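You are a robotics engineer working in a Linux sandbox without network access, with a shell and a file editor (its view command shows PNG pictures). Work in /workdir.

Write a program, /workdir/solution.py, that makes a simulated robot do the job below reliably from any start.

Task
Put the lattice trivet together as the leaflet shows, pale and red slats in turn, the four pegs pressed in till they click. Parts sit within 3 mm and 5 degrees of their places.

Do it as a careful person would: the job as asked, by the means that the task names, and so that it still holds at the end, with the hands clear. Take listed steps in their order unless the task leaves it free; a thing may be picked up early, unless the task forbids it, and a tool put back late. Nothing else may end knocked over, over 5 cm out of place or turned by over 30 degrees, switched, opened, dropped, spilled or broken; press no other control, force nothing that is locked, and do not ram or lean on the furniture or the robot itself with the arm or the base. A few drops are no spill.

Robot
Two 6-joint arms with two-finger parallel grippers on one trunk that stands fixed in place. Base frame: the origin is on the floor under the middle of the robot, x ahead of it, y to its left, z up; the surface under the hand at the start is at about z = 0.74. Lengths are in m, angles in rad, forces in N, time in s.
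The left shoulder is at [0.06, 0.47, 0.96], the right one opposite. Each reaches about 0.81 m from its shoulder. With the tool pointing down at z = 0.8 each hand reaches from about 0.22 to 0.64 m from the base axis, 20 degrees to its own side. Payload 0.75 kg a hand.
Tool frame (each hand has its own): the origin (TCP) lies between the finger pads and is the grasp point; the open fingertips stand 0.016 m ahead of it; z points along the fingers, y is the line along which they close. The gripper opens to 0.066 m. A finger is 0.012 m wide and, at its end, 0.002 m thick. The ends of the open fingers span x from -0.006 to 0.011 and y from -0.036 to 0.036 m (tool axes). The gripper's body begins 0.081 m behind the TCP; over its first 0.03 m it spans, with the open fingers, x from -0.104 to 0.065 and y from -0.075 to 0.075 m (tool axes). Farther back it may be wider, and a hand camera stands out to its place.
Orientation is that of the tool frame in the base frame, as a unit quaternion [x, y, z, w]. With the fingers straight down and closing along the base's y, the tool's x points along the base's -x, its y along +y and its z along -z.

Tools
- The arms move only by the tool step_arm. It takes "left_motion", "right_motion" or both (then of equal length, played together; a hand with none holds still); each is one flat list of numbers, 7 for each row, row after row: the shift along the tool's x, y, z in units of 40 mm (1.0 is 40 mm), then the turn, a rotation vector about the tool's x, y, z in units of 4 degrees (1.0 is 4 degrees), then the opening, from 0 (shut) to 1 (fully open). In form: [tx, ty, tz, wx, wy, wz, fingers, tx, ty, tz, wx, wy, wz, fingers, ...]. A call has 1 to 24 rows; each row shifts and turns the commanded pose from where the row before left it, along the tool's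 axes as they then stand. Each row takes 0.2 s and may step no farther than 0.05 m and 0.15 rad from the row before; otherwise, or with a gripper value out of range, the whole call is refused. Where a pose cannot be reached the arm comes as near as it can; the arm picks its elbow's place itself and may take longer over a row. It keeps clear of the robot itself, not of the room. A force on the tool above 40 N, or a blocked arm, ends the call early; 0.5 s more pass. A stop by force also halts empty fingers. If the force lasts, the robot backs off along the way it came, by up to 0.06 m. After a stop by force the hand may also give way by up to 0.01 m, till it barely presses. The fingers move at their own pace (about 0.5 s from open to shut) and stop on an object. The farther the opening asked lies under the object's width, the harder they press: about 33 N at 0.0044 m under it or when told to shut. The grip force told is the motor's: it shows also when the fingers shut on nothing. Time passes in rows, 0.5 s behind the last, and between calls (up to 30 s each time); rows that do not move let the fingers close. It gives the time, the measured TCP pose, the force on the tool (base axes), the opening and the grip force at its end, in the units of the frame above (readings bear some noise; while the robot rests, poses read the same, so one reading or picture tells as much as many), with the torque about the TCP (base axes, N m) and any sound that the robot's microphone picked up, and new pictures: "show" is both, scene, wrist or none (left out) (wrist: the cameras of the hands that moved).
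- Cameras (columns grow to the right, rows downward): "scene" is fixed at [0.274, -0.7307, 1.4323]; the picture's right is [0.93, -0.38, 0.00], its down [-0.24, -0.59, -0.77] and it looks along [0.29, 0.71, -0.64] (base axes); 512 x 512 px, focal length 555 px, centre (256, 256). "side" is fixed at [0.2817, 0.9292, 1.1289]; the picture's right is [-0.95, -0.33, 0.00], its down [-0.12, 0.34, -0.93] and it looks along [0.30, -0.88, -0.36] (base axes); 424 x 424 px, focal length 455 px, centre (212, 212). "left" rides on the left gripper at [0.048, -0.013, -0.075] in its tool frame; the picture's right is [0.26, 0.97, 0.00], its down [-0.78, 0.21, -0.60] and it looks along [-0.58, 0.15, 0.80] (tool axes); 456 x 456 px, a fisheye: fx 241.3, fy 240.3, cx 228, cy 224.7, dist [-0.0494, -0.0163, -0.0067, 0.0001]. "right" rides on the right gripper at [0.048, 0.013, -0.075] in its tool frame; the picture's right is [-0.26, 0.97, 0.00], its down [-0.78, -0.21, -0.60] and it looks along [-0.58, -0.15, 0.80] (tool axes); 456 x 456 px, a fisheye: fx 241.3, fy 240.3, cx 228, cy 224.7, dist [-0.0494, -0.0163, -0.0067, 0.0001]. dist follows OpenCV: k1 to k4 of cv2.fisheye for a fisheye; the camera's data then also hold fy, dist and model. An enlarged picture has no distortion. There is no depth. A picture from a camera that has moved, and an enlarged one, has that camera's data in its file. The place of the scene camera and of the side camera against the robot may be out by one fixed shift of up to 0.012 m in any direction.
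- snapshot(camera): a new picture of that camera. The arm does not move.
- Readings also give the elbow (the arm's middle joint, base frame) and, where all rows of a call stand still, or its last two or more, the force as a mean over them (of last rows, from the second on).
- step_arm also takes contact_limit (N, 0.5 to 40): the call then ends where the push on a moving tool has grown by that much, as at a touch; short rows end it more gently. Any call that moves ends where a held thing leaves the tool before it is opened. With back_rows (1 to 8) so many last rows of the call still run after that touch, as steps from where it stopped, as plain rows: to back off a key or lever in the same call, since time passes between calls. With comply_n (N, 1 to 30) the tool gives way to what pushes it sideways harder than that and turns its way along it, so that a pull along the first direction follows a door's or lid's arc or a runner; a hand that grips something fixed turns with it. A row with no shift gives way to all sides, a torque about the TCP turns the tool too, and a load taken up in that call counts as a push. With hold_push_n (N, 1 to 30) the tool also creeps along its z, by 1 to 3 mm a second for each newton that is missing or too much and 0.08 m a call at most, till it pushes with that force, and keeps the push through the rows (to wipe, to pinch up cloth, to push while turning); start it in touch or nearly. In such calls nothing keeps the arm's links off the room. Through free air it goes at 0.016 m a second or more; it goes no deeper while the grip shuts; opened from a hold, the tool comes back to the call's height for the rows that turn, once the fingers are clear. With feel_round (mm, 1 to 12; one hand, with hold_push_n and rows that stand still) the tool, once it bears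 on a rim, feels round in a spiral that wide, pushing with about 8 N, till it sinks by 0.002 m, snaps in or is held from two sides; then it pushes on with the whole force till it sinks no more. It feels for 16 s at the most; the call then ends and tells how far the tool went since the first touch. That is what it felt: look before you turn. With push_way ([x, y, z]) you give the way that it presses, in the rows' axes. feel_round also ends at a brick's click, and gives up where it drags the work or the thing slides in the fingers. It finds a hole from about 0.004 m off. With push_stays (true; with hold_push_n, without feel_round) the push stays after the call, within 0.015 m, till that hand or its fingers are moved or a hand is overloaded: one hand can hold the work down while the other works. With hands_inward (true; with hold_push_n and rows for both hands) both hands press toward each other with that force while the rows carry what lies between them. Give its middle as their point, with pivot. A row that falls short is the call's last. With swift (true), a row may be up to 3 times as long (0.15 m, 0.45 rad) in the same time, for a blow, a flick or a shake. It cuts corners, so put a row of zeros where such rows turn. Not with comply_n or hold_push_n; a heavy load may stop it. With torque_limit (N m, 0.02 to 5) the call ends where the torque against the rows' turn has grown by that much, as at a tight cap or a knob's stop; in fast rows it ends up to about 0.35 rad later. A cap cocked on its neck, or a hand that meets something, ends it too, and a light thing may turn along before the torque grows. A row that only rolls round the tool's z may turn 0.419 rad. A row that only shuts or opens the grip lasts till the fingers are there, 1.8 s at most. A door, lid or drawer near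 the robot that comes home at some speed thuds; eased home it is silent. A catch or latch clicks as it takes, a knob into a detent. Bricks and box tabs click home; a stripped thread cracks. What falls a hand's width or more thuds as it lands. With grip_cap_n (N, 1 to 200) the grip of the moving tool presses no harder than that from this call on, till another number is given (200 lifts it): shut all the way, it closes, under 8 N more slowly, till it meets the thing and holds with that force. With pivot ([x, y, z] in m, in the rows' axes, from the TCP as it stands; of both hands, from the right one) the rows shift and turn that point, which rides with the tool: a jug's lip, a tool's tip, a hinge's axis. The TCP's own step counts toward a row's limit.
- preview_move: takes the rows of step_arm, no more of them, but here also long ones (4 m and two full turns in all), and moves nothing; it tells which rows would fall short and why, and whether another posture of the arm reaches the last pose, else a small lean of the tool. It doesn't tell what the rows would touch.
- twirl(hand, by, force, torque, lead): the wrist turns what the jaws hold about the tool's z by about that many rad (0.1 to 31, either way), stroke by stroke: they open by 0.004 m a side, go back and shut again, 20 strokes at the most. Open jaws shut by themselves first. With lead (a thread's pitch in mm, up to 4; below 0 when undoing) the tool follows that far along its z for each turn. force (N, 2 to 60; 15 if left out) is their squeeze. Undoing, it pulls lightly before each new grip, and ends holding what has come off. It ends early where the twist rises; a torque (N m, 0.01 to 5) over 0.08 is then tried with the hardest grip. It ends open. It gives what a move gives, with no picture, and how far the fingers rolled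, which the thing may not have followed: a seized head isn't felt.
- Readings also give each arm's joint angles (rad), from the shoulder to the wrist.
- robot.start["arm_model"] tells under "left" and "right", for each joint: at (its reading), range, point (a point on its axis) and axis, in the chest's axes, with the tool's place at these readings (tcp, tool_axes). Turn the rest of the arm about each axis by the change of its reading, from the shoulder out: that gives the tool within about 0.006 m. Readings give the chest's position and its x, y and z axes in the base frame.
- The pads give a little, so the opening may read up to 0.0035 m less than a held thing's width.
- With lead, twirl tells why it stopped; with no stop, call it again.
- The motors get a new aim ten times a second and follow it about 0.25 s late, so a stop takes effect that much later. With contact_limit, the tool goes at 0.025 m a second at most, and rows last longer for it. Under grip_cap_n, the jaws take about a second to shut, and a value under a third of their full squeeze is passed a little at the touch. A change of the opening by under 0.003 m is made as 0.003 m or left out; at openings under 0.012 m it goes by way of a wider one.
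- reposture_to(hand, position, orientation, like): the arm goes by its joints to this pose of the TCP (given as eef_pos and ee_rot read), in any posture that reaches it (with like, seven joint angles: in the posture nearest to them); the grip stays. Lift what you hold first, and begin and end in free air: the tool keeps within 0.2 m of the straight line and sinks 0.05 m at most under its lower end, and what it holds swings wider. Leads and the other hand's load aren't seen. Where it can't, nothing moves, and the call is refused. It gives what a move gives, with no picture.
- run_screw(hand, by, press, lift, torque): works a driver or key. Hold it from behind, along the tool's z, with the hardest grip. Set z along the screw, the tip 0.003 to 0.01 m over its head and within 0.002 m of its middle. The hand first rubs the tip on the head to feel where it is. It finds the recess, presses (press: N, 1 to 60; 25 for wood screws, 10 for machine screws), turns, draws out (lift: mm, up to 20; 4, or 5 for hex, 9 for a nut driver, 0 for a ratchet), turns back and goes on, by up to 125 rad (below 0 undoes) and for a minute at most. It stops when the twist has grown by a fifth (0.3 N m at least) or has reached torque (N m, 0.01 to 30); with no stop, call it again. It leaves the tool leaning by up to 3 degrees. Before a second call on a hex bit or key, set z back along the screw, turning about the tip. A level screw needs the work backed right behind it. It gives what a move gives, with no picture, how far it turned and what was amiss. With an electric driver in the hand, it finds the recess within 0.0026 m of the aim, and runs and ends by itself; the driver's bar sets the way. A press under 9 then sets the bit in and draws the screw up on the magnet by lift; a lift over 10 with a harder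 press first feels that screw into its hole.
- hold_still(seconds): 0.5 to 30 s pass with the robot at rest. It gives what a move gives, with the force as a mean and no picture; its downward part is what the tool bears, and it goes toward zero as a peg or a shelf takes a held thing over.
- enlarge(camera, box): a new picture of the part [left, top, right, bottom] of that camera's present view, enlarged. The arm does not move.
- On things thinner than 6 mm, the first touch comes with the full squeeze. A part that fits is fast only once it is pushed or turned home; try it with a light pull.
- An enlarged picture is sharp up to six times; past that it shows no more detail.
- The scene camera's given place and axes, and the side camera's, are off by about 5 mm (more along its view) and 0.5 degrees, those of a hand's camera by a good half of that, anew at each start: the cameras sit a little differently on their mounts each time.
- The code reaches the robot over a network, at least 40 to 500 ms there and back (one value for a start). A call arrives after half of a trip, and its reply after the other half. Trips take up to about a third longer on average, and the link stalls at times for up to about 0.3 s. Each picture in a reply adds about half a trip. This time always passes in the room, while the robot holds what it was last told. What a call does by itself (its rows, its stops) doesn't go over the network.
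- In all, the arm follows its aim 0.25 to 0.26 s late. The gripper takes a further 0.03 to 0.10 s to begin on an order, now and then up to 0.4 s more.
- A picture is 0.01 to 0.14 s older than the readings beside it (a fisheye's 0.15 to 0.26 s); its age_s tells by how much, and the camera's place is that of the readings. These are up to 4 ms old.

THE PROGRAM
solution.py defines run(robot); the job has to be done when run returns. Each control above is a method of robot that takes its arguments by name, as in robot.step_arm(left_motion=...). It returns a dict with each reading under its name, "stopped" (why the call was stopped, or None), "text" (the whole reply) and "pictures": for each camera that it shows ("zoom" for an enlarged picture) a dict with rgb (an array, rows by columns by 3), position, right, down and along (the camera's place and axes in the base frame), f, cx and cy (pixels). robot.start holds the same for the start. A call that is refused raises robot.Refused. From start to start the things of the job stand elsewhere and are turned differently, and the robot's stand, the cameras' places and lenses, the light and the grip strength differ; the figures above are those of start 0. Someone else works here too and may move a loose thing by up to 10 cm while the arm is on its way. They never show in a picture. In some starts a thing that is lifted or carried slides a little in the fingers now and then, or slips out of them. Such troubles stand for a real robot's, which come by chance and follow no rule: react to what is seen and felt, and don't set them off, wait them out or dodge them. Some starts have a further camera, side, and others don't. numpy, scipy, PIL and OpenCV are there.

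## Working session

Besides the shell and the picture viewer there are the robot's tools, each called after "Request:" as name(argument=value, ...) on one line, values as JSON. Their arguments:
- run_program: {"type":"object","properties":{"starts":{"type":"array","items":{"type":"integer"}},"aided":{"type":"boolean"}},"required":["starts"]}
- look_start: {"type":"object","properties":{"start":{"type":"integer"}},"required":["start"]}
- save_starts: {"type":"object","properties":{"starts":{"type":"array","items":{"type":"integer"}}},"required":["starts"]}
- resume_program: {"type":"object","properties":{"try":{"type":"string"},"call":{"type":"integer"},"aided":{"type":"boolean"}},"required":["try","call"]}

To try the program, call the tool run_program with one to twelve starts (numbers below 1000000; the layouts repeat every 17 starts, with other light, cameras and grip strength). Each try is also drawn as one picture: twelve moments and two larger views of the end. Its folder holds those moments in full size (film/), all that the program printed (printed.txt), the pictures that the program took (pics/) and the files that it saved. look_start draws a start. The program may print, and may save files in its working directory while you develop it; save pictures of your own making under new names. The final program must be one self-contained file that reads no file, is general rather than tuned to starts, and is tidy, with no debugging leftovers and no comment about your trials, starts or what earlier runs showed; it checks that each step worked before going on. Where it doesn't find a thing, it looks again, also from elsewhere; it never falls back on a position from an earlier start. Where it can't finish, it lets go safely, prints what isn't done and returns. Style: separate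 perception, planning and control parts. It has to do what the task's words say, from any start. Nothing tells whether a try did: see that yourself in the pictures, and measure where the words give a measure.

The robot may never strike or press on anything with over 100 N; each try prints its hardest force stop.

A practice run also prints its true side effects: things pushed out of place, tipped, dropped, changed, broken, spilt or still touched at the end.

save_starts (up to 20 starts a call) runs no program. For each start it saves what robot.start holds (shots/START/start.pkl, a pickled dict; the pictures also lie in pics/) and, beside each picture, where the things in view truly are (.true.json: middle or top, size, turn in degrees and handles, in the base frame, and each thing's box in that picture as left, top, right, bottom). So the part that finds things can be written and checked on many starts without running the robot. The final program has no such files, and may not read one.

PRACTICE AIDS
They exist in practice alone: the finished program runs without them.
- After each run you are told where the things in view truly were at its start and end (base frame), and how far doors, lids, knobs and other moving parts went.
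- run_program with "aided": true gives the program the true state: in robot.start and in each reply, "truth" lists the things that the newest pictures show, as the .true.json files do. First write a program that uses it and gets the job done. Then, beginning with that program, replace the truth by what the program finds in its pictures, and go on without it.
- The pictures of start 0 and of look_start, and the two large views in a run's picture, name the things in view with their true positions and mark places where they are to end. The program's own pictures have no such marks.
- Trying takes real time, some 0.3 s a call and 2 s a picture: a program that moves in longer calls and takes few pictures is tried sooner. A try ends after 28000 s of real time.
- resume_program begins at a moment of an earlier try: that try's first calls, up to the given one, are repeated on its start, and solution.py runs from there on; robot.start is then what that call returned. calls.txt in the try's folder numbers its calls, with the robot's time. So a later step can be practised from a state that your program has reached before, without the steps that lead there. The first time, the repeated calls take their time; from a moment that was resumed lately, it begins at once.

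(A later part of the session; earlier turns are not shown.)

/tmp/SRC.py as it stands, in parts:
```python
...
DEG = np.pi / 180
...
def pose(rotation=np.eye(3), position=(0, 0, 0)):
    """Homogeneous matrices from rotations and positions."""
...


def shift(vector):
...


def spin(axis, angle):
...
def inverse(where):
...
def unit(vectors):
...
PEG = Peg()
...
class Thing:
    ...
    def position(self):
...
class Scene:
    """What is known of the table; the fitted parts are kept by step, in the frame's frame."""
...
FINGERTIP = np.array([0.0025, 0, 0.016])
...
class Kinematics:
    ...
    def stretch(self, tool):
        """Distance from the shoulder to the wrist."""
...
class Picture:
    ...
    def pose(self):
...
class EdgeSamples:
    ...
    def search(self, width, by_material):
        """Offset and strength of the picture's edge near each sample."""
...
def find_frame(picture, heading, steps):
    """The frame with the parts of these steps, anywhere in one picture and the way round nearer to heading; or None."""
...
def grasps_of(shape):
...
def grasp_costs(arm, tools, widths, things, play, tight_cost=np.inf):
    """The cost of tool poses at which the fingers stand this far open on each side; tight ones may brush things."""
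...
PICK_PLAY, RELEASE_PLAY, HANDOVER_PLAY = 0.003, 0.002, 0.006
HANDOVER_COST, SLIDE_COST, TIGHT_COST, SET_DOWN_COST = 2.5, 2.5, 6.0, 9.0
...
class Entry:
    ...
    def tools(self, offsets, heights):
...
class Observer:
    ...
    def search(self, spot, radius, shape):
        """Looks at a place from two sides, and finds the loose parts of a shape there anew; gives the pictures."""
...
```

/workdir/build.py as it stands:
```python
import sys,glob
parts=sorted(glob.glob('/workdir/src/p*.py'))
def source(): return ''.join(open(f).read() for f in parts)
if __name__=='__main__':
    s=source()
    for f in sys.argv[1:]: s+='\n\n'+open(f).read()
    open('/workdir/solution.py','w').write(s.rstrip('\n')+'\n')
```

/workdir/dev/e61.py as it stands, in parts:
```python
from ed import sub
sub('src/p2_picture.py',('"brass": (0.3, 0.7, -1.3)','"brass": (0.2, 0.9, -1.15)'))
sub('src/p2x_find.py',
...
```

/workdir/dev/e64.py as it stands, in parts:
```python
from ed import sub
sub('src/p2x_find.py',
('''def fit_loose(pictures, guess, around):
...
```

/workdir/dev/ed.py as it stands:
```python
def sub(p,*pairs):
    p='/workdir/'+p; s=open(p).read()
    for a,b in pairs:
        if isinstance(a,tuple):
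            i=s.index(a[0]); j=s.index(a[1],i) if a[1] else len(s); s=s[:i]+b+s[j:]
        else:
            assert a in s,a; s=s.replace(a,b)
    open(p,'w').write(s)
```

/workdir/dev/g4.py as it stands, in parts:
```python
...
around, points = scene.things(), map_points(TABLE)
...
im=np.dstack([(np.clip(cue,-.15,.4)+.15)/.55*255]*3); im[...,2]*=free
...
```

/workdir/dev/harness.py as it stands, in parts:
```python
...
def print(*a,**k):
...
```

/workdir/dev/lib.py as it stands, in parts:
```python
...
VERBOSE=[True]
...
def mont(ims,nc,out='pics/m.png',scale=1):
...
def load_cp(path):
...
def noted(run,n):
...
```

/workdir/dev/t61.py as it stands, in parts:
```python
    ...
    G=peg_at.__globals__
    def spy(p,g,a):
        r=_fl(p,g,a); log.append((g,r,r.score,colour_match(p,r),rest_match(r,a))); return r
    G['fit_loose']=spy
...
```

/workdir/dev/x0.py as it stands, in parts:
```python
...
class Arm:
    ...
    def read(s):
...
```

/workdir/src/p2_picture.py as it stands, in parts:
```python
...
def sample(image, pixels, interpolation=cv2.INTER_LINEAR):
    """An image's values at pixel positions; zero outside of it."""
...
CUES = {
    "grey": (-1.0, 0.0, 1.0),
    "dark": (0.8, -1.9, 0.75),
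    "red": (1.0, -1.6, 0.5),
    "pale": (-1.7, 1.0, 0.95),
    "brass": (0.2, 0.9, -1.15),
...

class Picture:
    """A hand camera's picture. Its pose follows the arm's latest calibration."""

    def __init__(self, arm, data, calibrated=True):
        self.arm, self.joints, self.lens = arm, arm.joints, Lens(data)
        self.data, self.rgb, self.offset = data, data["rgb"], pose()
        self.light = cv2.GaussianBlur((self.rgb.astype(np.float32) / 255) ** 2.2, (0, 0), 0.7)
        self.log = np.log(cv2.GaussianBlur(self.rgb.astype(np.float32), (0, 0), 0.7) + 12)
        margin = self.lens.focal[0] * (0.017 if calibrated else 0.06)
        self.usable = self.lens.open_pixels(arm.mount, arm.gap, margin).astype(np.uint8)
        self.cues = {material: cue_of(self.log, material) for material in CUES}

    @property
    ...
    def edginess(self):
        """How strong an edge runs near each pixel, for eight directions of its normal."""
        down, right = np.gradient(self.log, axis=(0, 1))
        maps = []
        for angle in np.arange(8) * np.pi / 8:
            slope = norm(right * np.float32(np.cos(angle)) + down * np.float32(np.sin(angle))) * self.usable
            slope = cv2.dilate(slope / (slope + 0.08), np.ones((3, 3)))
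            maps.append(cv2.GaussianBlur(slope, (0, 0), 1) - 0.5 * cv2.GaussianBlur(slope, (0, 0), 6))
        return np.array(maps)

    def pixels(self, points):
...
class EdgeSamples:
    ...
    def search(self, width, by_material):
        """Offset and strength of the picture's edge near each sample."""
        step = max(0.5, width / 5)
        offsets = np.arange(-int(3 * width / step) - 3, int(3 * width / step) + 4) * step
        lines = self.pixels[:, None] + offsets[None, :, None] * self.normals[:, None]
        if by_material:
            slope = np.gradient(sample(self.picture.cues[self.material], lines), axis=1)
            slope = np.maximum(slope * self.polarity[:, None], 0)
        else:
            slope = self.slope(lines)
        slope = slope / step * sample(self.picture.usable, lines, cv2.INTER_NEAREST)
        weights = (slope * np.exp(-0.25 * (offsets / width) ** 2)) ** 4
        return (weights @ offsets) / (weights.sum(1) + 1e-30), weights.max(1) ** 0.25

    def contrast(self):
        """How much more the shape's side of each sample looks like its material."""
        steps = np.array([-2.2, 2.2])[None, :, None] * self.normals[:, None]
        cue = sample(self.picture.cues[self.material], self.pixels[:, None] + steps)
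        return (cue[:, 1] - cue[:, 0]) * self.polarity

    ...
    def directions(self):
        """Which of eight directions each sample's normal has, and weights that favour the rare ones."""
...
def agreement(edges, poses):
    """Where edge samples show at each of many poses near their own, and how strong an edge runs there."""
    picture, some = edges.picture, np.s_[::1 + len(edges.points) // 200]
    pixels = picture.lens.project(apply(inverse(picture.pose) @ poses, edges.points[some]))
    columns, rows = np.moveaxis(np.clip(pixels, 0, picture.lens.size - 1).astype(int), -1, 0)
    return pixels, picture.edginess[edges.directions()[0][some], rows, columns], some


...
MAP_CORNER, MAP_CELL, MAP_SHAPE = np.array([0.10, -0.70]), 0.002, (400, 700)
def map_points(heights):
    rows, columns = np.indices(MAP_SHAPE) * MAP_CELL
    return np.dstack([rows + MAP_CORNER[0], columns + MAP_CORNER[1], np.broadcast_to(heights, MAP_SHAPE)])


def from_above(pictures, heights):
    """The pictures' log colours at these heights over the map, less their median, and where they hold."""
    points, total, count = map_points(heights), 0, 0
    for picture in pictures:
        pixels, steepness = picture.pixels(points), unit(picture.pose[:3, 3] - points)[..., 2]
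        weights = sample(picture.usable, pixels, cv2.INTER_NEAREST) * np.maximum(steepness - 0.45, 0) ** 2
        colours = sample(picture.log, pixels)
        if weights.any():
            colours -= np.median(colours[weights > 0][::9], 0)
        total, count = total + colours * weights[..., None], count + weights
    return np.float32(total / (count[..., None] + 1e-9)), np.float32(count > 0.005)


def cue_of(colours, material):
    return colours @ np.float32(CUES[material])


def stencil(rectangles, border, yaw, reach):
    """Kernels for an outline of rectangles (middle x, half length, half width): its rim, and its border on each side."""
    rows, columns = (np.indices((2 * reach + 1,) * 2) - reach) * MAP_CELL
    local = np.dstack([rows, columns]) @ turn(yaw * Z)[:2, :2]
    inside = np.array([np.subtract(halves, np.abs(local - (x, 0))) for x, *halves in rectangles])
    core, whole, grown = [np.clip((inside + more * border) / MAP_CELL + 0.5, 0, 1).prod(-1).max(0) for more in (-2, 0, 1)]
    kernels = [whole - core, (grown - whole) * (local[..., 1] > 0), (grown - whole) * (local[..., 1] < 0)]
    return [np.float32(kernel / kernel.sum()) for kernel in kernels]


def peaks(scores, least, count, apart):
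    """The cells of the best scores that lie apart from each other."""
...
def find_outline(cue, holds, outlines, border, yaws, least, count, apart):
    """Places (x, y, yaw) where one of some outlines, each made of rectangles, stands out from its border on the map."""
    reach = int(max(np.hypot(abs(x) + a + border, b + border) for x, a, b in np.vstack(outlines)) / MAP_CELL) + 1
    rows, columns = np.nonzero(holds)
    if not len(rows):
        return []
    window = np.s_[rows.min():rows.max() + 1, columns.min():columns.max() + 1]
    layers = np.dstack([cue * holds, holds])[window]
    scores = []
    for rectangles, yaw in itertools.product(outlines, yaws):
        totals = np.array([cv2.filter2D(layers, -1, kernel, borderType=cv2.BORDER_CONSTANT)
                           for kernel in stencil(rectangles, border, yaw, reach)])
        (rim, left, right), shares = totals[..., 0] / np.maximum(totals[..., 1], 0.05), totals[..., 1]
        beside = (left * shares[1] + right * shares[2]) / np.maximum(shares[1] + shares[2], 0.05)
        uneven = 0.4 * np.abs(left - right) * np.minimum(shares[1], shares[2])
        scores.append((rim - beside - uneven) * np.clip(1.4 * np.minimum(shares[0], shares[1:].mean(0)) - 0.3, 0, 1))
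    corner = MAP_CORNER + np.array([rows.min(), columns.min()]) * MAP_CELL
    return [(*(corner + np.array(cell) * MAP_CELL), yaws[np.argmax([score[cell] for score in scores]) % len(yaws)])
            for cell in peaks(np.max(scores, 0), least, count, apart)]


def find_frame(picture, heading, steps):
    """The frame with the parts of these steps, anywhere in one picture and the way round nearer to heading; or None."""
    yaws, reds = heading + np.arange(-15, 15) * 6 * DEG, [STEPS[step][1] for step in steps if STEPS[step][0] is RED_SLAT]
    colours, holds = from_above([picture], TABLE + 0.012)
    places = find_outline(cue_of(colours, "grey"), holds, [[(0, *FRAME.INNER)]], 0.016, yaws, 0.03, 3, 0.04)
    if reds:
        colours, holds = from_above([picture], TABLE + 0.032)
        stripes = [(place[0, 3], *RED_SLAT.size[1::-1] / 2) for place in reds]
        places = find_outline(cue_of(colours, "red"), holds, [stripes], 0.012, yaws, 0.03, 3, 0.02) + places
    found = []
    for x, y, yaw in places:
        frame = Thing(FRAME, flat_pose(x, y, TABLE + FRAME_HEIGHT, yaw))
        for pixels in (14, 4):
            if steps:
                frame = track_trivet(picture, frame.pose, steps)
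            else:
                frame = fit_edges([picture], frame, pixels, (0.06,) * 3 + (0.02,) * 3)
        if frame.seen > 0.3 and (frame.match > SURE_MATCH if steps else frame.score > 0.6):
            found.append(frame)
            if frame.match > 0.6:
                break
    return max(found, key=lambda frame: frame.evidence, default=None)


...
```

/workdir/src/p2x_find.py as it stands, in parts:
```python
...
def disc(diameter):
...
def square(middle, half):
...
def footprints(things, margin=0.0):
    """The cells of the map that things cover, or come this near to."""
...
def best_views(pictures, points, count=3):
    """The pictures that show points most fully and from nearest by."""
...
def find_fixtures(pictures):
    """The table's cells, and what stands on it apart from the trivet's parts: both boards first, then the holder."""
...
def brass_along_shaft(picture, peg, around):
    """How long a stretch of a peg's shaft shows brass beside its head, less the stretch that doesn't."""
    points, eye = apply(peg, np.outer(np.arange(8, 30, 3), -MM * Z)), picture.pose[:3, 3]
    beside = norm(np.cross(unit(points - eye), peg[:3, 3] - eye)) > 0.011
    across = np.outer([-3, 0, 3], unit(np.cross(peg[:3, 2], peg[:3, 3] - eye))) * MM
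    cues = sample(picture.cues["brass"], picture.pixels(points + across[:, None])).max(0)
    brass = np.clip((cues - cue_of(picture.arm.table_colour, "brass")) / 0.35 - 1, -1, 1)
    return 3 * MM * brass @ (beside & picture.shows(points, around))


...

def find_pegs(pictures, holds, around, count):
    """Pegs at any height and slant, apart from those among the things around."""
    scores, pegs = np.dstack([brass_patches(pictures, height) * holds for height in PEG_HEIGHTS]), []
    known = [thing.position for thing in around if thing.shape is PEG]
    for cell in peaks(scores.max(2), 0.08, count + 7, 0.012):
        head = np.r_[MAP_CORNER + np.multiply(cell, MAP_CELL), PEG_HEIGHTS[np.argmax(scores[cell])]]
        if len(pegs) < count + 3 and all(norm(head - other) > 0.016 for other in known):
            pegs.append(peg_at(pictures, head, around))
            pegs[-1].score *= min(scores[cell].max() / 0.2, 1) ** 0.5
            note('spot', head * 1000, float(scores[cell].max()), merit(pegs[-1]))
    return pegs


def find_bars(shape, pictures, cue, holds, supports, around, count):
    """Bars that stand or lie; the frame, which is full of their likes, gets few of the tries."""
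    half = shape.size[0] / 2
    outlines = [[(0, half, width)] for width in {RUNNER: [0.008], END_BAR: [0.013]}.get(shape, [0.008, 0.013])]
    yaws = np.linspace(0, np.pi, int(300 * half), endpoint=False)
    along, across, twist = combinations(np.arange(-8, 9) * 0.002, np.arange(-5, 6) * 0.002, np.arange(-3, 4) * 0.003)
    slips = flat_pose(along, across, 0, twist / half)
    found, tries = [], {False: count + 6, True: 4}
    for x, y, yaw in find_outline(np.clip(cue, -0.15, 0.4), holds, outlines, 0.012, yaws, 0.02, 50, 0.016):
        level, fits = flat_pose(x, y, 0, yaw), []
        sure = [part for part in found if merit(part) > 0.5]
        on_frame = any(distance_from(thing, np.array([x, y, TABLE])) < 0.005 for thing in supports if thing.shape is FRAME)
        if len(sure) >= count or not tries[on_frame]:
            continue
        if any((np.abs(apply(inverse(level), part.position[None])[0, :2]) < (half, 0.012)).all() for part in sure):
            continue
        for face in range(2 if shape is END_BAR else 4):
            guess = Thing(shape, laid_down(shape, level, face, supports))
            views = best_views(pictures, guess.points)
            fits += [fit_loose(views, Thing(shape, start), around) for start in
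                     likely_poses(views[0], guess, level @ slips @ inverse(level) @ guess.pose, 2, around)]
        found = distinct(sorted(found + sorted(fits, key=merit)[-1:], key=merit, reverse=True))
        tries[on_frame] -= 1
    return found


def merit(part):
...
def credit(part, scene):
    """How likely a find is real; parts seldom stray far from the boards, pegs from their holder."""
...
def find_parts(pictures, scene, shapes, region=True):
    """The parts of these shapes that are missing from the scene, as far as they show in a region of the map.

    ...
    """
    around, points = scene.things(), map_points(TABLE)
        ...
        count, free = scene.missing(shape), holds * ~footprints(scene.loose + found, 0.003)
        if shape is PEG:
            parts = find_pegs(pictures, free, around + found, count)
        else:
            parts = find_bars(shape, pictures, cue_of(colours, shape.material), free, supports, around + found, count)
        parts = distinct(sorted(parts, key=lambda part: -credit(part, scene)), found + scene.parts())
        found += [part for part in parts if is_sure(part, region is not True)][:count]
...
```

```bash
cd /workdir/dev; sed -i 's/def spy(p,g,a):/def spy(p,g,a,*k):/; s/_fl(p,g,a);/_fl(p,g,a,*k);/; s/log\[:6\]/log[:7]/g' t61.py; python3 t61.py 140 | cut -c1-170; cat > t64.py <<'EOF'
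from lib import *
import re,resource
VERBOSE[0]=False
for r in sys.argv[1:]:
    run=f'044_start{r}'; L=open(f'/workdir/runs/{run}/notes.txt').read().split('\n')
    i=next(i for i,l in enumerate(L) if l.endswith('survey')); n=int(re.search(r'\[n(\d+)\]',L[i])[1])
    old=next((l for l in L[i:] if ' found ' in l),'')
    pics=[noted(run,k)[0] for k in range(max(n-11,1),n+1)]
    pics=[p for k,p in zip(range(max(n-11,1),n+1),pics) if not noted(run,k)[1]]
    sc=Scene(); rss=lambda:resource.getrusage(resource.RUSAGE_SELF).ru_maxrss//1024
    r0=rss(); sc.table,sc.fixtures=find_fixtures(pics); r1=rss()
    sc.frame=next(f for f in (find_frame(p,0,()) for p in pics) if f); t=time.time()
    found,h=find_parts(pics,sc,[PEG])
    f=lambda L:[(*(p.position*1000).round().astype(int).tolist(),int(np.arccos(p.pose[2,2])/DEG),round(float(merit(p)),2)) for p in L]
    print(r,'old',re.findall(r"'peg', (.*?)\)",old),'\n   new',f(found),f([x for x in h if credit(x,sc)>0.15]),f'{time.time()-t:.0f}s',r0,r1,rss(),flush=True)
EOF
export OMP_NUM_THREADS=1 OPENBLAS_NUM_THREADS=1; python3 t64.py 17 20 22 24 25 27 > /tmp/a.txt 2>&1 & python3 t64.py 28 29 30 31 32 33 > /tmp/b.txt 2>&1; wait; cat /tmp/a.txt /tmp/b.txt | tr -d "'"
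```

```text
spot [718. 392. 764.] 0.3422451317310333 0.3847185924580937
spot [658. 424. 789.] 0.09564429521560669 0.031031100221794162
140 [716. 394. 761.] 0 -> [717. 394. 760.] 7 score 0.57 col 1.00 rest 0.12 match 0.71 ev 25
140 [716. 392. 761.] 79 -> [716. 393. 761.] 63 score 0.59 col 1.00 rest 1.00 match 0.65 ev 36
140 [712. 396. 758.] 105 -> [712. 398. 756.] 92 score 0.17 col 0.01 rest 0.25 match 0.54 ev 19
140 [716. 394. 761.] 79 -> [716. 393. 761.] 63 score 0.57 col 1.00 rest 1.00 match 0.64 ev 37
140 [718. 394. 758.] 180 -> [718. 394. 759.] 176 score 0.38 col 1.00 rest 1.00 match 0.46 ev 15
140 [716. 392. 761.] 79 -> [716. 393. 761.] 77 score 0.49 col 1.00 rest 1.00 match 0.69 ev 25
140 [716. 394. 761.] 79 -> [716. 393. 761.] 77 score 0.49 col 1.00 rest 1.00 match 0.69 ev 25
17 old [517, 396, 782, 2, 0.58, 401, 430, 747, 91, 0.48, 724, 420, 741, 170, 0.38, 662, 437, 745, 177, 0.33] 
   new [(517, 397, 782, 5, 0.65), (402, 430, 748, 79, 0.65), (723, 421, 747, 73, 0.44), (662, 437, 746, 176, 0.35)] [(634, 47, 765, 49, 0.11)] 18s 235 362 373
20 old [368, 381, 749, 98, 0.59, 520, 391, 781, 2, 0.57, 645, 434, 748, 93, 0.43, 717, -529, 753, 78, 0.52] 
   new [(368, 381, 749, 102, 0.65), (725, 392, 747, 77, 0.51), (519, 392, 779, 10, 0.48), (644, 433, 749, 179, 0.41)] [(713, -478, 753, 82, 0.52), (712, -547, 747, 178, 0.24)] 18s 427 471 471
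22 old [523, 340, 784, 2, 0.64, 693, 385, 750, 80, 0.46, 544, 425, 747, 170, 0.4, 712, -546, 744, 170, 0.41] 
   new [(524, 340, 784, 2, 0.64), (694, 385, 750, 80, 0.47), (376, 284, 747, 80, 0.4), (545, 425, 746, 178, 0.4)] [(709, -538, 774, 11, 0.26)] 18s 471 474 474
24 old [739, 300, 749, 79, 0.49, 592, 56, 751, 86, 0.53, 483, 338, 748, 77, 0.4, 546, 346, 747, 80, 0.39] 
   new [(740, 301, 749, 79, 0.49), (593, 57, 753, 77, 0.56), (546, 347, 746, 85, 0.41), (484, 339, 749, 76, 0.39)] [] 19s 474 480 480
25 old [407, 444, 758, 109, 0.45, 649, 402, 757, 79, 0.37, 689, 443, 753, 175, 0.29] 
   new [(408, 443, 758, 79, 0.72), (662, 511, 748, 75, 0.46), (688, 443, 757, 78, 0.33), (650, 404, 753, 93, 0.29)] [(645, 440, 800, 12, 0.11), (669, 441, 774, 51, 0.1)] 16s 480 480 480
27 old [] 
   new [(455, 463, 746, 83, 0.67), (527, 372, 759, 80, 0.6), (549, 490, 748, 78, 0.45), (662, 462, 749, 78, 0.37)] [(727, -488, 747, 78, 0.57), (728, -523, 751, 78, 0.18)] 16s 480 480 480
28 old [575, 437, 748, 75, 0.51, 707, 415, 745, 79, 0.45, 405, 299, 759, 69, 0.43, 549, 106, 748, 103, 0.46] 
   new [(575, 438, 747, 80, 0.56), (405, 299, 759, 66, 0.43), (708, 415, 744, 80, 0.41), (549, 107, 748, 104, 0.42)] [(612, 1, 760, 93, 0.22)] 22s 235 361 365
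29 old [377, 354, 747, 77, 0.51, 716, 306, 755, 79, 0.52, 544, 399, 744, 176, 0.43, 662, 395, 745, 82, 0.37] 
   new [(378, 355, 747, 78, 0.52), (717, 306, 756, 79, 0.52), (545, 400, 741, 176, 0.43), (663, 395, 745, 80, 0.37)] [(681, -491, 786, 10, 0.27), (638, -491, 777, 10, 0.15)] 22s 434 478 478
30 old [404, 383, 758, 76, 0.61, 587, 441, 747, 80, 0.58, 540, 423, 747, 79, 0.47, 676, 403, 758, 79, 0.41] 
   new [(588, 441, 747, 79, 0.57), (540, 423, 748, 78, 0.55), (406, 384, 747, 103, 0.51), (677, 404, 758, 79, 0.4)] [] 22s 478 478 478
31 old [650, 385, 750, 75, 0.56, 393, 304, 758, 74, 0.51, 541, 418, 742, 174, 0.52, 514, 345, 782, 1, 0.48] 
   new [(650, 385, 750, 74, 0.55), (393, 304, 759, 73, 0.53), (541, 418, 741, 177, 0.49), (515, 345, 782, 4, 0.43)] [(614, -16, 759, 106, 0.29), (678, -496, 780, 0, 0.26)] 20s 478 478 478
32 old [568, 400, 782, 0, 0.48, 395, 346, 746, 169, 0.4, 675, 427, 749, 88, 0.38] 
   new [(568, 400, 782, 1, 0.5), (395, 348, 746, 178, 0.42), (718, 394, 756, 73, 0.36), (679, 454, 748, 86, 0.35)] [(681, -51, 766, 6, 0.17)] 17s 478 478 478
33 old [682, 433, 744, 178, 0.71, 379, 314, 755, 65, 0.64, 694, 314, 760, 77, 0.51, 541, 434, 748, 78, 0.43] 
   new [(682, 434, 745, 178, 0.75), (380, 315, 756, 63, 0.7), (695, 315, 761, 78, 0.53), (541, 435, 749, 79, 0.46)] [(537, 411, 771, 106, 0.15)] 18s 478 483 483
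```

```bash
cd /workdir/dev; grep -n "\.cues" ../src/*.py | cut -c1-150; cat > e65.py <<'EOF'
from ed import sub
sub('src/p2_picture.py',
('''        self.cues = {material: cue_of(self.log, material) for material in CUES}
''',''),
('''        return np.array(maps)
''','''        return np.array(maps, np.float16)

    def cue(self, material, pixels):
        return cue_of(sample(self.log, pixels), material)
'''),
('sample(self.picture.cues[self.material], lines)','self.picture.cue(self.material, lines)'),
('sample(self.picture.cues[self.material], self.pixels[:, None] + steps)','self.picture.cue(self.material, self.pixels[:, None] + steps)'),
('return pixels, picture.edginess[edges.directions()[0][some], rows, columns], some','return pixels, np.float32(picture.edginess[edges.directions()[0][some], rows, columns]), some'),
('''def cue_of(colours, material):
    return colours @ np.float32(CUES[material])


''',''),
('''class Picture:''','''def cue_of(colours, material):
    return colours @ np.float32(CUES[material])


class Picture:'''),
(('def from_above','def stencil'),'''def from_above(pictures, heights):
    """The pictures' log colours at these heights over the map, less their median, and where they hold."""
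    points = map_points(heights)
    total, count = np.zeros(MAP_SHAPE + (3,), np.float32), np.zeros(MAP_SHAPE, np.float32)
    for picture in pictures:
        steepness = unit(np.float32(picture.pose[:3, 3]) - points)[..., 2]
        cells = np.nonzero(steepness > 0.45)
        pixels = picture.pixels(points[cells])
        weights = sample(picture.usable, pixels, cv2.INTER_NEAREST) * (steepness[cells] - 0.45) ** 2
        if weights.any():
            colours = sample(picture.log, pixels)
            total[cells] += (colours - np.median(colours[weights > 0][::9], 0)) * weights[:, None]
            count[cells] += weights
    return total / (count[..., None] + 1e-9), np.float32(count > 0.005)


'''),
('''    rows, columns = np.indices(MAP_SHAPE) * MAP_CELL
    return np.dstack([rows + MAP_CORNER[0], columns + MAP_CORNER[1], np.broadcast_to(heights, MAP_SHAPE)])
''','''    points = np.empty(MAP_SHAPE + (3,), np.float32)
    rows, columns = np.indices(MAP_SHAPE, sparse=True)
    points[..., 0], points[..., 1] = MAP_CORNER[0] + rows * MAP_CELL, MAP_CORNER[1] + columns * MAP_CELL
    points[..., 2] = heights
    return points
'''),
('''    scores = []
    for rectangles, yaw in itertools.product(outlines, yaws):''','''    scores, headings = np.zeros((2,) + layers.shape[:2], np.float32)
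    for rectangles, yaw in itertools.product(outlines, yaws):'''),
(('        scores.append((rim - beside','def find_frame'),'''        score = (rim - beside - uneven) * np.clip(1.4 * np.minimum(shares[0], shares[1:].mean(0)) - 0.3, 0, 1)
        headings[score > scores], scores = yaw, np.maximum(scores, score)
    corner = MAP_CORNER + np.array([rows.min(), columns.min()]) * MAP_CELL
    return [(*(corner + np.array(cell) * MAP_CELL), headings[cell]) for cell in peaks(scores, least, count, apart)]


'''))
sub('src/p2x_find.py',
('sample(picture.cues["brass"], picture.pixels(points + across[:, None]))','picture.cue("brass", picture.pixels(points + across[:, None]))'),
('''def find_pegs(pictures, holds, around, count):
    """Pegs at any height and slant, apart from those among the things around."""
''','''def find_pegs(pictures, cue, holds, around, count):
    """Pegs at any height and slant, apart from those among the things around; wide yellow things are passed over."""
    wide = cv2.morphologyEx(np.uint8(cue > 0.45), cv2.MORPH_OPEN, disc(0.034))
    holds = holds * (cv2.dilate(wide, disc(0.09)) == 0)
'''),
('''        if shape is PEG:
            parts = find_pegs(pictures, free, around + found, count)
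        else:
            parts = find_bars(shape, pictures, cue_of(colours, shape.material), free, supports, around + found, count)
''','''        finder = find_pegs if shape is PEG else functools.partial(find_bars, shape, supports)
        parts = finder(pictures, cue_of(colours, shape.material), free, around + found, count)
'''),
('def find_bars(shape, pictures, cue, holds, supports, around, count):','def find_bars(shape, supports, pictures, cue, holds, around, count):'))
EOF
python3 e65.py; sed -i 's/found,h=find_parts(pics,sc,\[PEG\])/found,h=find_parts(pics,sc,KINDS); nb=[round(float(merit(p)),2) for p in found if p.shape is not PEG]; print(len(nb),min(nb),end=" "); found=[p for p in found if p.shape is PEG]; h=[p for p in h if p.shape is PEG]/; s/print(r,.old.,re.findall(r".peg., (.\*?)\\)",old),.\\n   new.,/print(r,/' t64.py; export OMP_NUM_THREADS=1 OPENBLAS_NUM_THREADS=1; (for r in 17 20 22 24 25 27; do python3 t64.py $r; done) > /tmp/a.txt 2>&1 & (for r in 28 29 30 31 32 33; do python3 t64.py $r; done) > /tmp/b.txt 2>&1; wait; cat /tmp/a.txt /tmp/b.txt | tr -d "' " | cut -c1-220
```

```text
../src/p2_picture.py:76:        self.cues = {material: cue_of(self.log, material) for material in CUES}
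../src/p2_picture.py:153:            slope = np.gradient(sample(self.picture.cues[self.material], lines), axis=1)
../src/p2_picture.py:164:        cue = sample(self.picture.cues[self.material], self.pixels[:, None] + steps)
../src/p2x_find.py:202:    cues = sample(picture.cues["brass"], picture.pixels(points + across[:, None])).max(0)
100.4517[(517,397,782,5,0.65),(402,430,748,79,0.65),(723,421,747,73,0.44),(662,437,747,176,0.35)][]45s174255270
100.4320[(368,381,749,102,0.65),(725,392,747,77,0.51),(519,392,779,10,0.48),(644,433,749,179,0.42)][(713,-478,753,82,0.51),(712,-547,747,178,0.24)]50s175269274
100.522[(524,340,784,2,0.64),(694,385,750,80,0.47),(376,284,747,80,0.4),(545,425,746,178,0.4)][(708,-533,790,4,0.25),(398,-378,785,78,0.26),(654,-496,787,17,0.2)]36s175277277
90.4324[(740,301,749,79,0.49),(593,57,753,77,0.56),(546,347,746,85,0.41),(484,339,749,76,0.39)][(587,25,777,18,0.25)]52s175273273
100.4625[(408,443,758,79,0.72),(662,511,748,75,0.46),(688,443,757,78,0.33),(650,404,753,93,0.29)][(645,440,800,12,0.11),(669,441,774,51,0.1),(442,-272,777,92,0.16)]53s175263269
100.5727[(455,463,746,83,0.67),(527,372,758,80,0.6),(549,490,748,78,0.45),(662,462,749,78,0.37)][(727,-488,747,78,0.57),(607,137,760,118,0.12),(728,-523,751,78,0.18)]38s175256268
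100.4328[(575,438,747,80,0.56),(405,299,759,66,0.43),(708,415,744,80,0.41),(549,107,748,104,0.42)][(612,1,760,93,0.22)]61s173278278
100.4529[(378,355,747,78,0.52),(717,306,756,79,0.52),(545,400,741,176,0.43),(663,395,745,80,0.37)][(681,-491,786,10,0.27)]51s175285285
100.5230[(588,441,747,79,0.57),(540,423,749,78,0.55),(406,384,747,103,0.51),(677,404,758,79,0.4)][]36s175274274
90.5131[(650,385,750,74,0.55),(393,304,759,73,0.53),(541,418,741,177,0.49),(515,345,782,4,0.43)][(614,-16,759,106,0.29),(678,-496,780,0,0.26)]42s175276276
100.4632[(568,400,782,1,0.5),(395,348,746,178,0.42),(718,394,756,73,0.36),(679,454,748,86,0.35)][(681,-51,766,6,0.17)]47s175268271
100.5933[(682,434,745,178,0.75),(380,315,756,63,0.7),(695,315,761,78,0.53),(541,435,749,79,0.46)][(537,411,770,102,0.18)]41s175271271
```

```bash
cd /workdir/dev; cat > t65.py <<'EOF'
from lib import *
import re
VERBOSE[0]=False; ims=[]
for r,spot in (('20',(.713,-.478,.75)),('27',(.727,-.488,.75))):
    run=f'044_start{r}'; L=open(f'/workdir/runs/{run}/notes.txt').read().split('\n')
    i=next(i for i,l in enumerate(L) if l.endswith('survey')); n=int(re.search(r'\[n(\d+)\]',L[i])[1])
    pics=[noted(run,k)[0] for k in range(max(n-11,1),n+1) if not noted(run,k)[1]]
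    sc=Scene(); sc.table,sc.fixtures=find_fixtures(pics)
    col,h=from_above(pics,0.75); im=np.clip(128*np.exp(col),0,255)*h[...,None]
    m=footprints([t for t in sc.fixtures if t.shape.material=='cloth'],0.012); im[cv2.morphologyEx(np.uint8(m),cv2.MORPH_GRADIENT,np.ones((2,2)))>0]=(255,0,255)
    c=((np.array(spot[:2])-MAP_CORNER)/MAP_CELL).astype(int); cv2.circle(im,(int(c[1]),int(c[0])),8,(0,0,255),1)
    w=np.s_[200:400,0:250]; ims+=[im[w],np.clip(cue_of(col,'brass')*250+50,0,255)[w]]
    p=best_views(pics,square(np.array(spot),.02))[0]; u,v=np.clip(p.pixels(np.array([spot]))[0],100,331).astype(int); q=p.rgb.copy(); cv2.circle(q,tuple(p.pixels(np.array([spot]))[0].astype(int).tolist()),14,(0,0,255),1); ims.append(q[v-100:v+100,u-100:u+125])
mont(ims,3,scale=1.4)
EOF
python3 t65.py
```

```text
(no output)
```

View /workdir/pics/m.png

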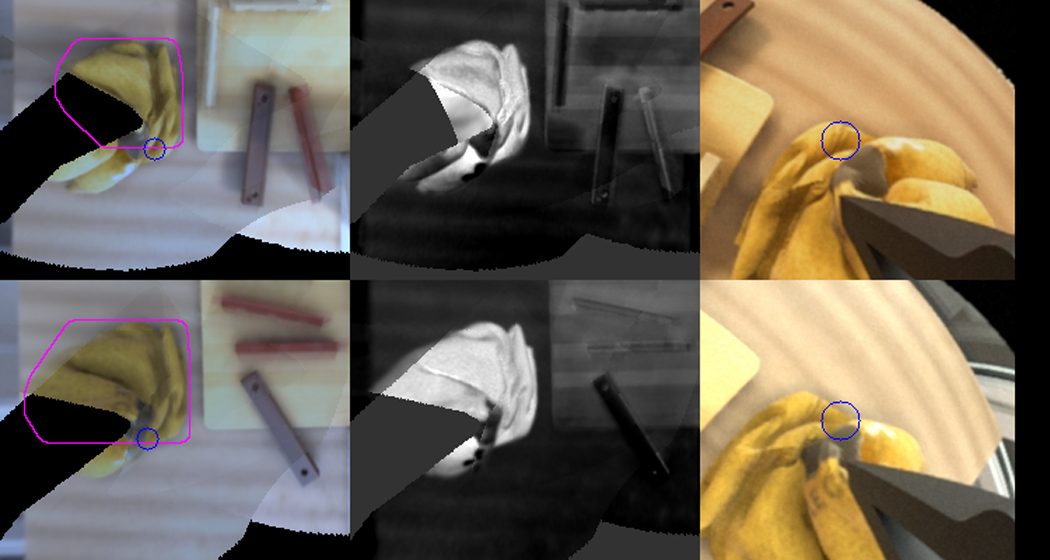

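```bash
cd /workdir/dev; cat > e66.py <<'EOF'
from ed import sub
sub('src/p2x_find.py',
('''    wide = cv2.morphologyEx(np.uint8(cue > 0.45), cv2.MORPH_OPEN, disc(0.034))
    holds = holds * (cv2.dilate(wide, disc(0.09)) == 0)
''','''    wide = cv2.morphologyEx(np.uint8(cv2.blur(cue, (7, 7)) > 0.45), cv2.MORPH_OPEN, disc(0.03))
    holds = holds * (cv2.distanceTransform(1 - wide, cv2.DIST_L2, 5) * MAP_CELL > 0.07)
'''))
EOF
python3 e66.py; sed -i 's/find_parts(pics,sc,KINDS); nb=.*print(len(nb),min(nb),end=" "); /find_parts(pics,sc,[PEG]); /' t64.py;  export OMP_NUM_THREADS=1 OPENBLAS_NUM_THREADS=1; python3 t64.py 20 22 25 27 > /tmp/a.txt 2>&1 & python3 t64.py 29 31 33 17 > /tmp/b.txt 2>&1; wait; cat /tmp/a.txt /tmp/b.txt | tr -d "' " | cut -c1-220; cd ..; grep -h -B1 -A3 "PICK peg" runs/044_start*/notes.txt | grep -c PICK; for r in runs/044_start*; do awk -v r=${r##*start} '/PICK peg/{p=$0; n=0; s=""} p&&/ gap /&&n==0{g=$3; n=1} p&&n==1&&/ load /{l=$4; n=2} p&&n==2&&/closely/{split(p,a,"]"); sub(/.*closely /,""); print r, substr(a[1],index(a[1],"peg")+4), a[2], "gap",g,"load",l,"cl",$0; p=""}' $r/notes.txt; done | tr -s ' ' | sed 's/\[ /[/g; s/0\.\([0-9]\)/.\1/g' | cut -c1-150
```

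```text
20[(368,381,749,102,0.65),(725,392,747,77,0.51),(519,392,779,10,0.48),(644,433,749,179,0.42)][(629,406,775,179,0.14),(687,62,758,79,0.25),(684,109,761,10,0.08)]14s175269269
22[(524,340,784,2,0.64),(694,385,750,80,0.47),(376,284,747,80,0.4),(545,425,746,178,0.4)][]16s275302302
25[(408,443,758,79,0.72),(662,511,748,75,0.46),(688,443,757,78,0.33),(650,404,753,93,0.29)][(645,440,800,12,0.11),(669,441,774,51,0.1),(442,-273,777,7,0.15)]14s302302302
27[(455,463,746,83,0.67),(527,372,759,80,0.6),(549,490,748,78,0.45),(662,462,749,78,0.37)][(607,137,760,118,0.12)]16s302302302
29[(378,355,747,78,0.52),(717,306,756,79,0.52),(545,400,741,176,0.43),(663,395,745,80,0.37)][]15s175285285
31[(650,385,750,74,0.55),(393,304,759,73,0.53),(541,418,741,177,0.49),(515,345,782,4,0.43)][(614,-16,759,106,0.29)]16s285295295
33[(682,434,745,178,0.75),(380,315,756,63,0.7),(695,315,761,78,0.53),(541,435,749,79,0.46)][(537,411,770,102,0.18)]16s295295295
17[(517,397,782,5,0.65),(402,430,748,79,0.65),(723,421,747,73,0.44),(662,437,747,176,0.35)][]14s295295295
56
17 left [66.2 435.8 749.1 1.042 .018 .018 21.804 [2.5 -0. 11. gap .016 load .853 cl .797 .434 [2.5 -57.4 4.7 1.7 .2 -.1]
17 left [722.2 419.5 749. 1.277 .018 .018 35.432 [2.5 -0. 9. gap .017 load .720 cl .915 .594 [-3.2 19.3 2.8 .4 .1 .5]
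17 left [402.2 429.9 749.6 1.129 .008 .008 1.002 [22.1 -0. 8.8 gap .007 load .941 cl .932 .440 [-.2 2.6 -3.4 -.6 .2 .1]
17 left [517.8 397.2 782.9 .959 .018 .018 2.125 [2.5 -0. 13. gap .017 load .900 cl .783 .453 [1. 43.4 -0. -1.6 .3 -.5]
20 left [369. 38.1 750. .261 .018 .018 1.983 [2.5 -0. 9. gap .017 load .929 cl .865 .598 [-.4 42.9 1.4 .2 .3 -.4]
20 left [644.2 433. 75.5 .955 .018 .018 15.596 [2.5 -0. 11. gap .017 load .813 cl .928 .594 [-1.4 -4.7 12.8 .6 .2 -.4]
20 left [521.5 391. 783.6 .915 .018 .018 4.332 [2.5 -0. 13. gap .017 load .834 cl .844 .476 [3.9 -22.8 -.5 1.2 .3 -1.2]
20 left [727.7 393.1 75.4 2.414 .018 .018 36.980 [2.5 -0. 13. gap .017 load .866 cl .676 .428 [2.9 -24.1 2.3 .3 .3 1.3]
20 right [705.1 -618.8 751.2 4.844 .018 .044 41.886 [2.5 -0. 9. gap .005 load .711 cl .419 .363 [1.1 8.6 0. 7.5 -.4 6.4]
22 left [523.9 34.1 784. .854 .018 .018 1.219 [2.5 -0. 13. gap .017 load .822 cl .774 .443 [.3 19.9 -0. -.4 .2 -1.1]
22 left [542.9 426.2 751.3 .318 .018 .018 23.240 [2.5 -0. 9. gap .017 load .911 cl .871 .641 [-3.7 6.7 5.2 -1. .1 -.2]
22 left [693.7 384. 75.9 1.207 .018 .018 19.214 [2.5 -0. 9. gap .017 load .926 cl .946 .565 [-.2 -32. 23.8 -1.1 .1 2.4]
22 left [374.5 284.3 75.9 1.264 .018 .018 22.900 [2.5 -0. 13. gap .016 load .869 cl .840 .447 [.8 -22.9 1.5 .7 .2 -1. ]
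24 left [485.3 338.4 749.8 .369 .018 .018 17.940 [2.5 -0. 9. gap .017 load .909 cl .850 .431 [1.5 -3.8 18.1 .1 .4 -1. ]
24 left [545.8 344.8 751.5 .895 .018 .018 2.924 [2.5 -0. 11. gap .016 load .737 cl .818 .613 [1.9 32.4 -3.3 -.9 .3 .4]
24 left [592.2 54.9 75.3 1.263 .018 .018 35.087 [2.5 -0. 11. gap .016 load .887 cl .838 .496 [-6.5 -6.3 -14.3 .4 .2 -1.4]
25 left [648.8 401.5 759.9 .549 .018 .018 24.203 [2.5 -0. 11. gap .016 load .813 cl .801 .322 [.3 -11.7 .5 -.4 .3 -.6]
25 left [408.4 442.7 759. 1.328 .018 .018 28.054 [2.5 -0. 13. gap .016 load .869 cl .857 .624 [2. 5.8 -2.8 1.2 .2 -.1]
25 left [688.3 442.4 76.5 2.461 .018 .025 18.049 [2.5 -0. 9. gap .016 load .646 cl .837 .589 [-12.1 -2.2 2.9 -1.6 .1 -1.2]
25 left [66.8 51.8 75.2 4.190 .018 .025 2.601 [2.5 -0. 13. gap .018 load .619 cl .364 .467 [3.5 840. 8.3 -10. .5 5. ]
28 left [575.8 438.2 75.2 .212 .018 .018 15.387 [2.5 -0. 9. gap .016 load .653 cl .871 .622 [.6 12.5 -.9 -1. .2 -.6]
28 left [405.7 299.5 76.2 .369 .018 .018 23.062 [2.5 -0. 9. gap .016 load .746 cl .785 .636 [5.7 31.4 -7.7 -1.4 .2 .2]
28 left [549. 107.3 751.1 .337 .018 .018 25.512 [2.5 -0. 9. gap .016 load .877 cl .553 .599 [3. 34.4 -4.2 -.3 .3 -.8]
28 left [705.6 415.6 75.7 2.252 .018 .018 28.487 [2.5 -0. 13. gap .017 load .947 cl .938 .529 [1. -33.8 5.2 .9 .3 2.7]
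29 left [377.5 353.3 749.8 1.057 .018 .018 26.362 [2.5 -0. 11. gap .017 load .831 cl .798 .628 [1.2 -2.1 -1.6 -.4 .2 1.4]
29 left [543.1 399.6 75.3 .272 .018 .018 16.565 [2.5 -0. 9. gap .016 load .871 cl .733 .634 [-.8 -31.1 1.5 -1.2 .2 -.6]
29 left [717.3 307.5 760. .914 .018 .018 42.555 [2.5 -0. 9. gap .016 load .914 cl .859 .428 [-3.8 6.6 -6.7 1.2 .3 .6]
29 left [662.6 396.2 75.5 1.339 .018 .018 18.273 [2.5 -0. 13. gap .016 load .951 cl .950 .562 [-.1 6.4 11.3 1.1 .3 -.6]
30 left [588.9 439.9 752. .241 .018 .018 18.266 [2.5 -0. 9. gap .017 load .787 cl .781 .622 [1.4 -5. -2.3 -.9 .3 -1.2]
30 left [407.4 385.6 76.9 1.124 .018 .018 26.197 [2.5 -0. 13. gap .017 load .816 cl .797 .636 [-.8 -1.7 1.1 .7 .2 -.1]
30 left [682.2 40.4 762.1 4.216 .018 .034 28.230 [2.5 -0. 9. gap .019 load .477 cl .396 .655 [.3 467.6 -5.8 3.8 -.5 5.2]
30 left [534.6 431.6 75.8 1.237 .018 .018 23.822 [2.5 -0. 13. gap .017 load .721 cl .763 .638 [3.2 -25.8 -5.2 .5 .2 -.4]
31 left [393.3 304.7 759.3 .583 .018 .018 36.431 [2.5 -0. 9. gap .016 load .867 cl .919 .585 [1.6 19.4 -1.6 -1. .3 .2]
31 left [539.5 418.2 748.9 .621 .018 .018 22.820 [2.5 -0. 9. gap .017 load .852 cl .912 .644 [-11.6 16.6 15.8 -1.5 .1 -.8]
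31 left [649.7 383.7 75.3 5.432 .018 .034 12.162 [2.5 -0. 13. gap .019 load .570 cl .353 .562 [2.5 38.7 7.2 -1.9 -.1 9.3]
31 left [513. 348.3 783.8 1.132 .018 .018 23.932 [2.5 -0. 13. gap .016 load .869 cl .823 .548 [3.4 -9.1 -1.5 .6 .3 -.2]
32 left [392.7 346.2 75.2 .995 .018 .018 16.829 [2.5 -0. 9. gap .017 load .858 cl .811 .622 [-1.5 -1.3 18. -.9 -.1 -.9]
32 left [678. 453.4 75.2 1.654 .018 .018 26.358 [2.5 -0. 11. gap .017 load .825 cl .810 .470 [5.7 -55.6 10. 1.3 .2 1.4]
32 left [568.3 399.4 784. .852 .018 .018 1.407 [2.5 -0. 13. gap .016 load .905 cl .896 .438 [-5.4 26.1 -0. -.4 0. -1.1]
32 left [716.1 393.2 761.5 5.564 .018 .025 22.566 [2.5 -0. 9. gap .022 load .460 cl .238 .629 [2.7 48.8 -8.3 0. -.2 1.3]
32 left [359.6 176.5 749.7 1.103 .008 .008 .694 [22.1 -0. 8.8 gap .006 load .953 cl .921 .457 [-.5 -8.1 -2.7 .3 .1 -.8]
32 left [378.3 27.5 75.7 .526 .018 .018 17.713 [2.5 -0. 9. gap .016 load .852 cl .795 .429 [-9.7 15.2 -16.8 -1. .1 -.6]
33 left [38.3 315.4 756.3 .663 .018 .018 29.767 [2.5 -0. 11. gap .016 load .942 cl .922 .597 [10. -24.1 -7.4 1.4 .4 1.6]
33 left [542. 433.9 75.9 1.112 .018 .018 21.666 [2.5 -0. 11. gap .016 load .920 cl .885 .450 [-0. -13. .3 .7 .3 -.1]
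33 left [68.8 433.3 747.6 .306 .008 .008 24.004 [1.6 -0. 27.3 gap .006 load .936 cl .917 .471 [7.8 8.8 -3.1 .6 .4 .6]
33 left [694.7 314.2 761.7 1.243 .018 .018 33.277 [2.5 -0. 11. gap .016 load .832 cl .874 .606 [4.6 -13.7 -14.1 .2 .3 1.9]
```

```bash
cd /workdir/dev; cat t52.py; grep -n "739\.\|74[0-9]\.[0-9 ] *\(29\|30\)\|TROUBLE\|close_on\|slid" ../runs/044_start24/notes.txt | tail -22 | grep -v search | cut -c1-150; python3 zp.py 044_start24 739,300,750 =70 203 204 205 212; grep -n "n205" ../runs/044_start24/notes.txt | cut -c1-150
```

```text
from lib import *
VERBOSE[0]=False
job=load_cp('044_start24/cp_965.pkl'); job=job[0] if isinstance(job,tuple) else job
sc=job.scene; arm=job.arms[0]
for p in sc.loose:
    print(p.position*1000,p.pose[:3,2],'radial',unit(p.position-arm.kinematics.shoulder))
    P=sorted(picks_of(arm,p,sc.things(without=p)),key=lambda k:k.cost)
    for k in P[:4]: print('  ',round(k.cost,2),k.width,round(k.span,3),round(np.arccos(-k.tool[2,2])/DEG),round(arm.kinematics.stretch(k.tool),3),strain(arm,k.tool[None]),hand_clearance(k.tool[None],k.span+.006,sc.things(without=p)))
    P=sorted(picks_of(arm,p,[]),key=lambda k:k.cost)
    for k in P[:2]: print(' free',round(k.cost,2),k.width,round(k.span,3),round(np.arccos(-k.tool[2,2])/DEG),round(arm.kinematics.stretch(k.tool),3))
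a=cv2.resize(top_view(sc),None,fx=1,fy=1); print(a.shape)
p,T=noted('044_start24',203); b=draw(p,T)
mont([cv2.resize(a,(456*a.shape[1]//a.shape[0],456)),b],2)
613:#983  TROUBLE the fingers missed their hold 
625:#1009  SLIDE peg left [739.4 299.8 749.5] [ 7.6 43.3  0. ]
627:#1014  slide [-2.1  2.  -1.2] [ 7.8 -1.   8.4]
628:#1015  slide [-1.   0.7 -0.9] [-0.4  1.2  9.8]
629:#1017  slid [-2.5 -3.1 -5.7] [11.2 -3.4 -1.6]
637:#1038  SLIDE peg left [747.8 295.3 750.5] [ 8.6 22.4  0. ]
639:#1043  slide [ -7.8   2.4 -11.6] [-0.7  0.3  1.2]
640:#1044  slide [ -1.5   1.5 -18.3] [-15.1   4.   13.3]
641:#1045  slid [ -2.1 -19.9 -18.6] [-15.9  -2.   10.7]
649:#1066  TROUBLE the peg can't be gripped where it lies 
657:#1112  TROUBLE the peg can't be gripped where it lies 
662:#1118  TROUBLE the peg can't be gripped where it lies 
667:#1124  TROUBLE the peg can't be gripped where it lies 
672:#1130  TROUBLE the peg can't be gripped where it lies 
610:#977 [n205] pick peg 0.626 0.761 0.823 [ 3.5 -9.2 -0.7  0.9  0.2  0.2]
```

View /workdir/pics/m.png

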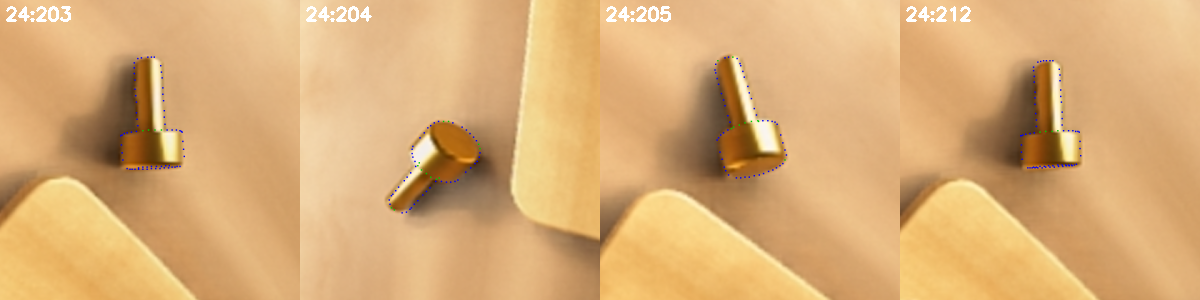

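```bash
cd /workdir/dev; sed -n 607,613p ../runs/044_start24/notes.txt | cut -c1-170; cat > t66.py <<'EOF'
from lib import *
VERBOSE[0]=False
job=load_cp('044_start24/cp_965.pkl'); sc=job.scene; arm=job.arms[0]
p=[p for p in sc.loose if p.position[0]>.7][0]; p.pose=noted('044_start24',205)[1][0].pose
print(p.position*1000,p.pose[:3,2],'radial',unit(p.position-arm.kinematics.shoulder))
things=sc.things(without=p); g=grasps_of(PEG)
for skew in np.array([-70,-56,-42,-28,28,42,56,70])*DEG:
    sq=p.pose@PEG.symmetries[:,None]@g.poses
    pads=shift((sq@shift(FINGERTIP-0.005*Z))[...,:3,3]); tools=pads@spin(Z,skew)@inverse(pads)@sq
    out=[]
    for w in (0.008,0.018,0.037):
        c=grasp_costs(arm,tools,np.full(len(g.widths),0.05),things,PICK_PLAY,TIGHT_COST); c[:,np.abs(g.widths-w)>1e-3]=np.inf
        i=np.unravel_index(np.argmin(c+g.costs+4*tools[...,2,1]**2),c.shape); T=tools[i]
        out.append(f'{c[i]:.1f} lean {np.arccos(-T[2,2])/DEG:.0f} st {arm.kinematics.stretch(T):.3f} tilt {T[2,1]:.2f} gc {g.costs[i[1]]:.1f}' if np.isfinite(c[i]) else '-')
    print(round(skew/DEG),out)
EOF
python3 t66.py
```

```text
#973 [n203] search [739.8 300.9 760. ] 0.045 [('peg', array([739., 300., 751.]), 77, 0.61, 0.7)]
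#973 [n204] search [739.8 300.9 760. ] 0.045 [('peg', array([739., 300., 751.]), 77, 0.61, 0.7)]
#973  PICK peg left [739.3 300.  751.3] 10.748 0.018 0.034 37.775 [ 2.5 -0.  13. ]
#977 [n205] pick peg 0.626 0.761 0.823 [ 3.5 -9.2 -0.7  0.9  0.2  0.2]
#979     ease [-0.4  0.2 -0.9] [-1.3 -1.1  5.7  3.4 -6.9 -4.8] [-1  1 -1  1  1 -1]
#980  close_on [-0.7  4.3 -3.7  3.2  2.9 -4.2] None
#983  TROUBLE the fingers missed their hold 
[739.16 299.5  750.45] [-0.67 -0.71  0.22] radial [ 0.93 -0.23 -0.29]
-70 ['-', '7.2 lean 41 st 0.567 tilt 0.01 gc 0.3', '-']
-56 ['-', '8.3 lean 35 st 0.582 tilt 0.01 gc 0.6', '-']
-42 ['-', '-', '-']
-28 ['-', '-', '-']
28 ['-', '-', '7.9 lean 35 st 0.586 tilt -0.06 gc 3.0']
42 ['-', '-', '-']
56 ['-', '-', '-']
70 ['-', '-', '-']
```

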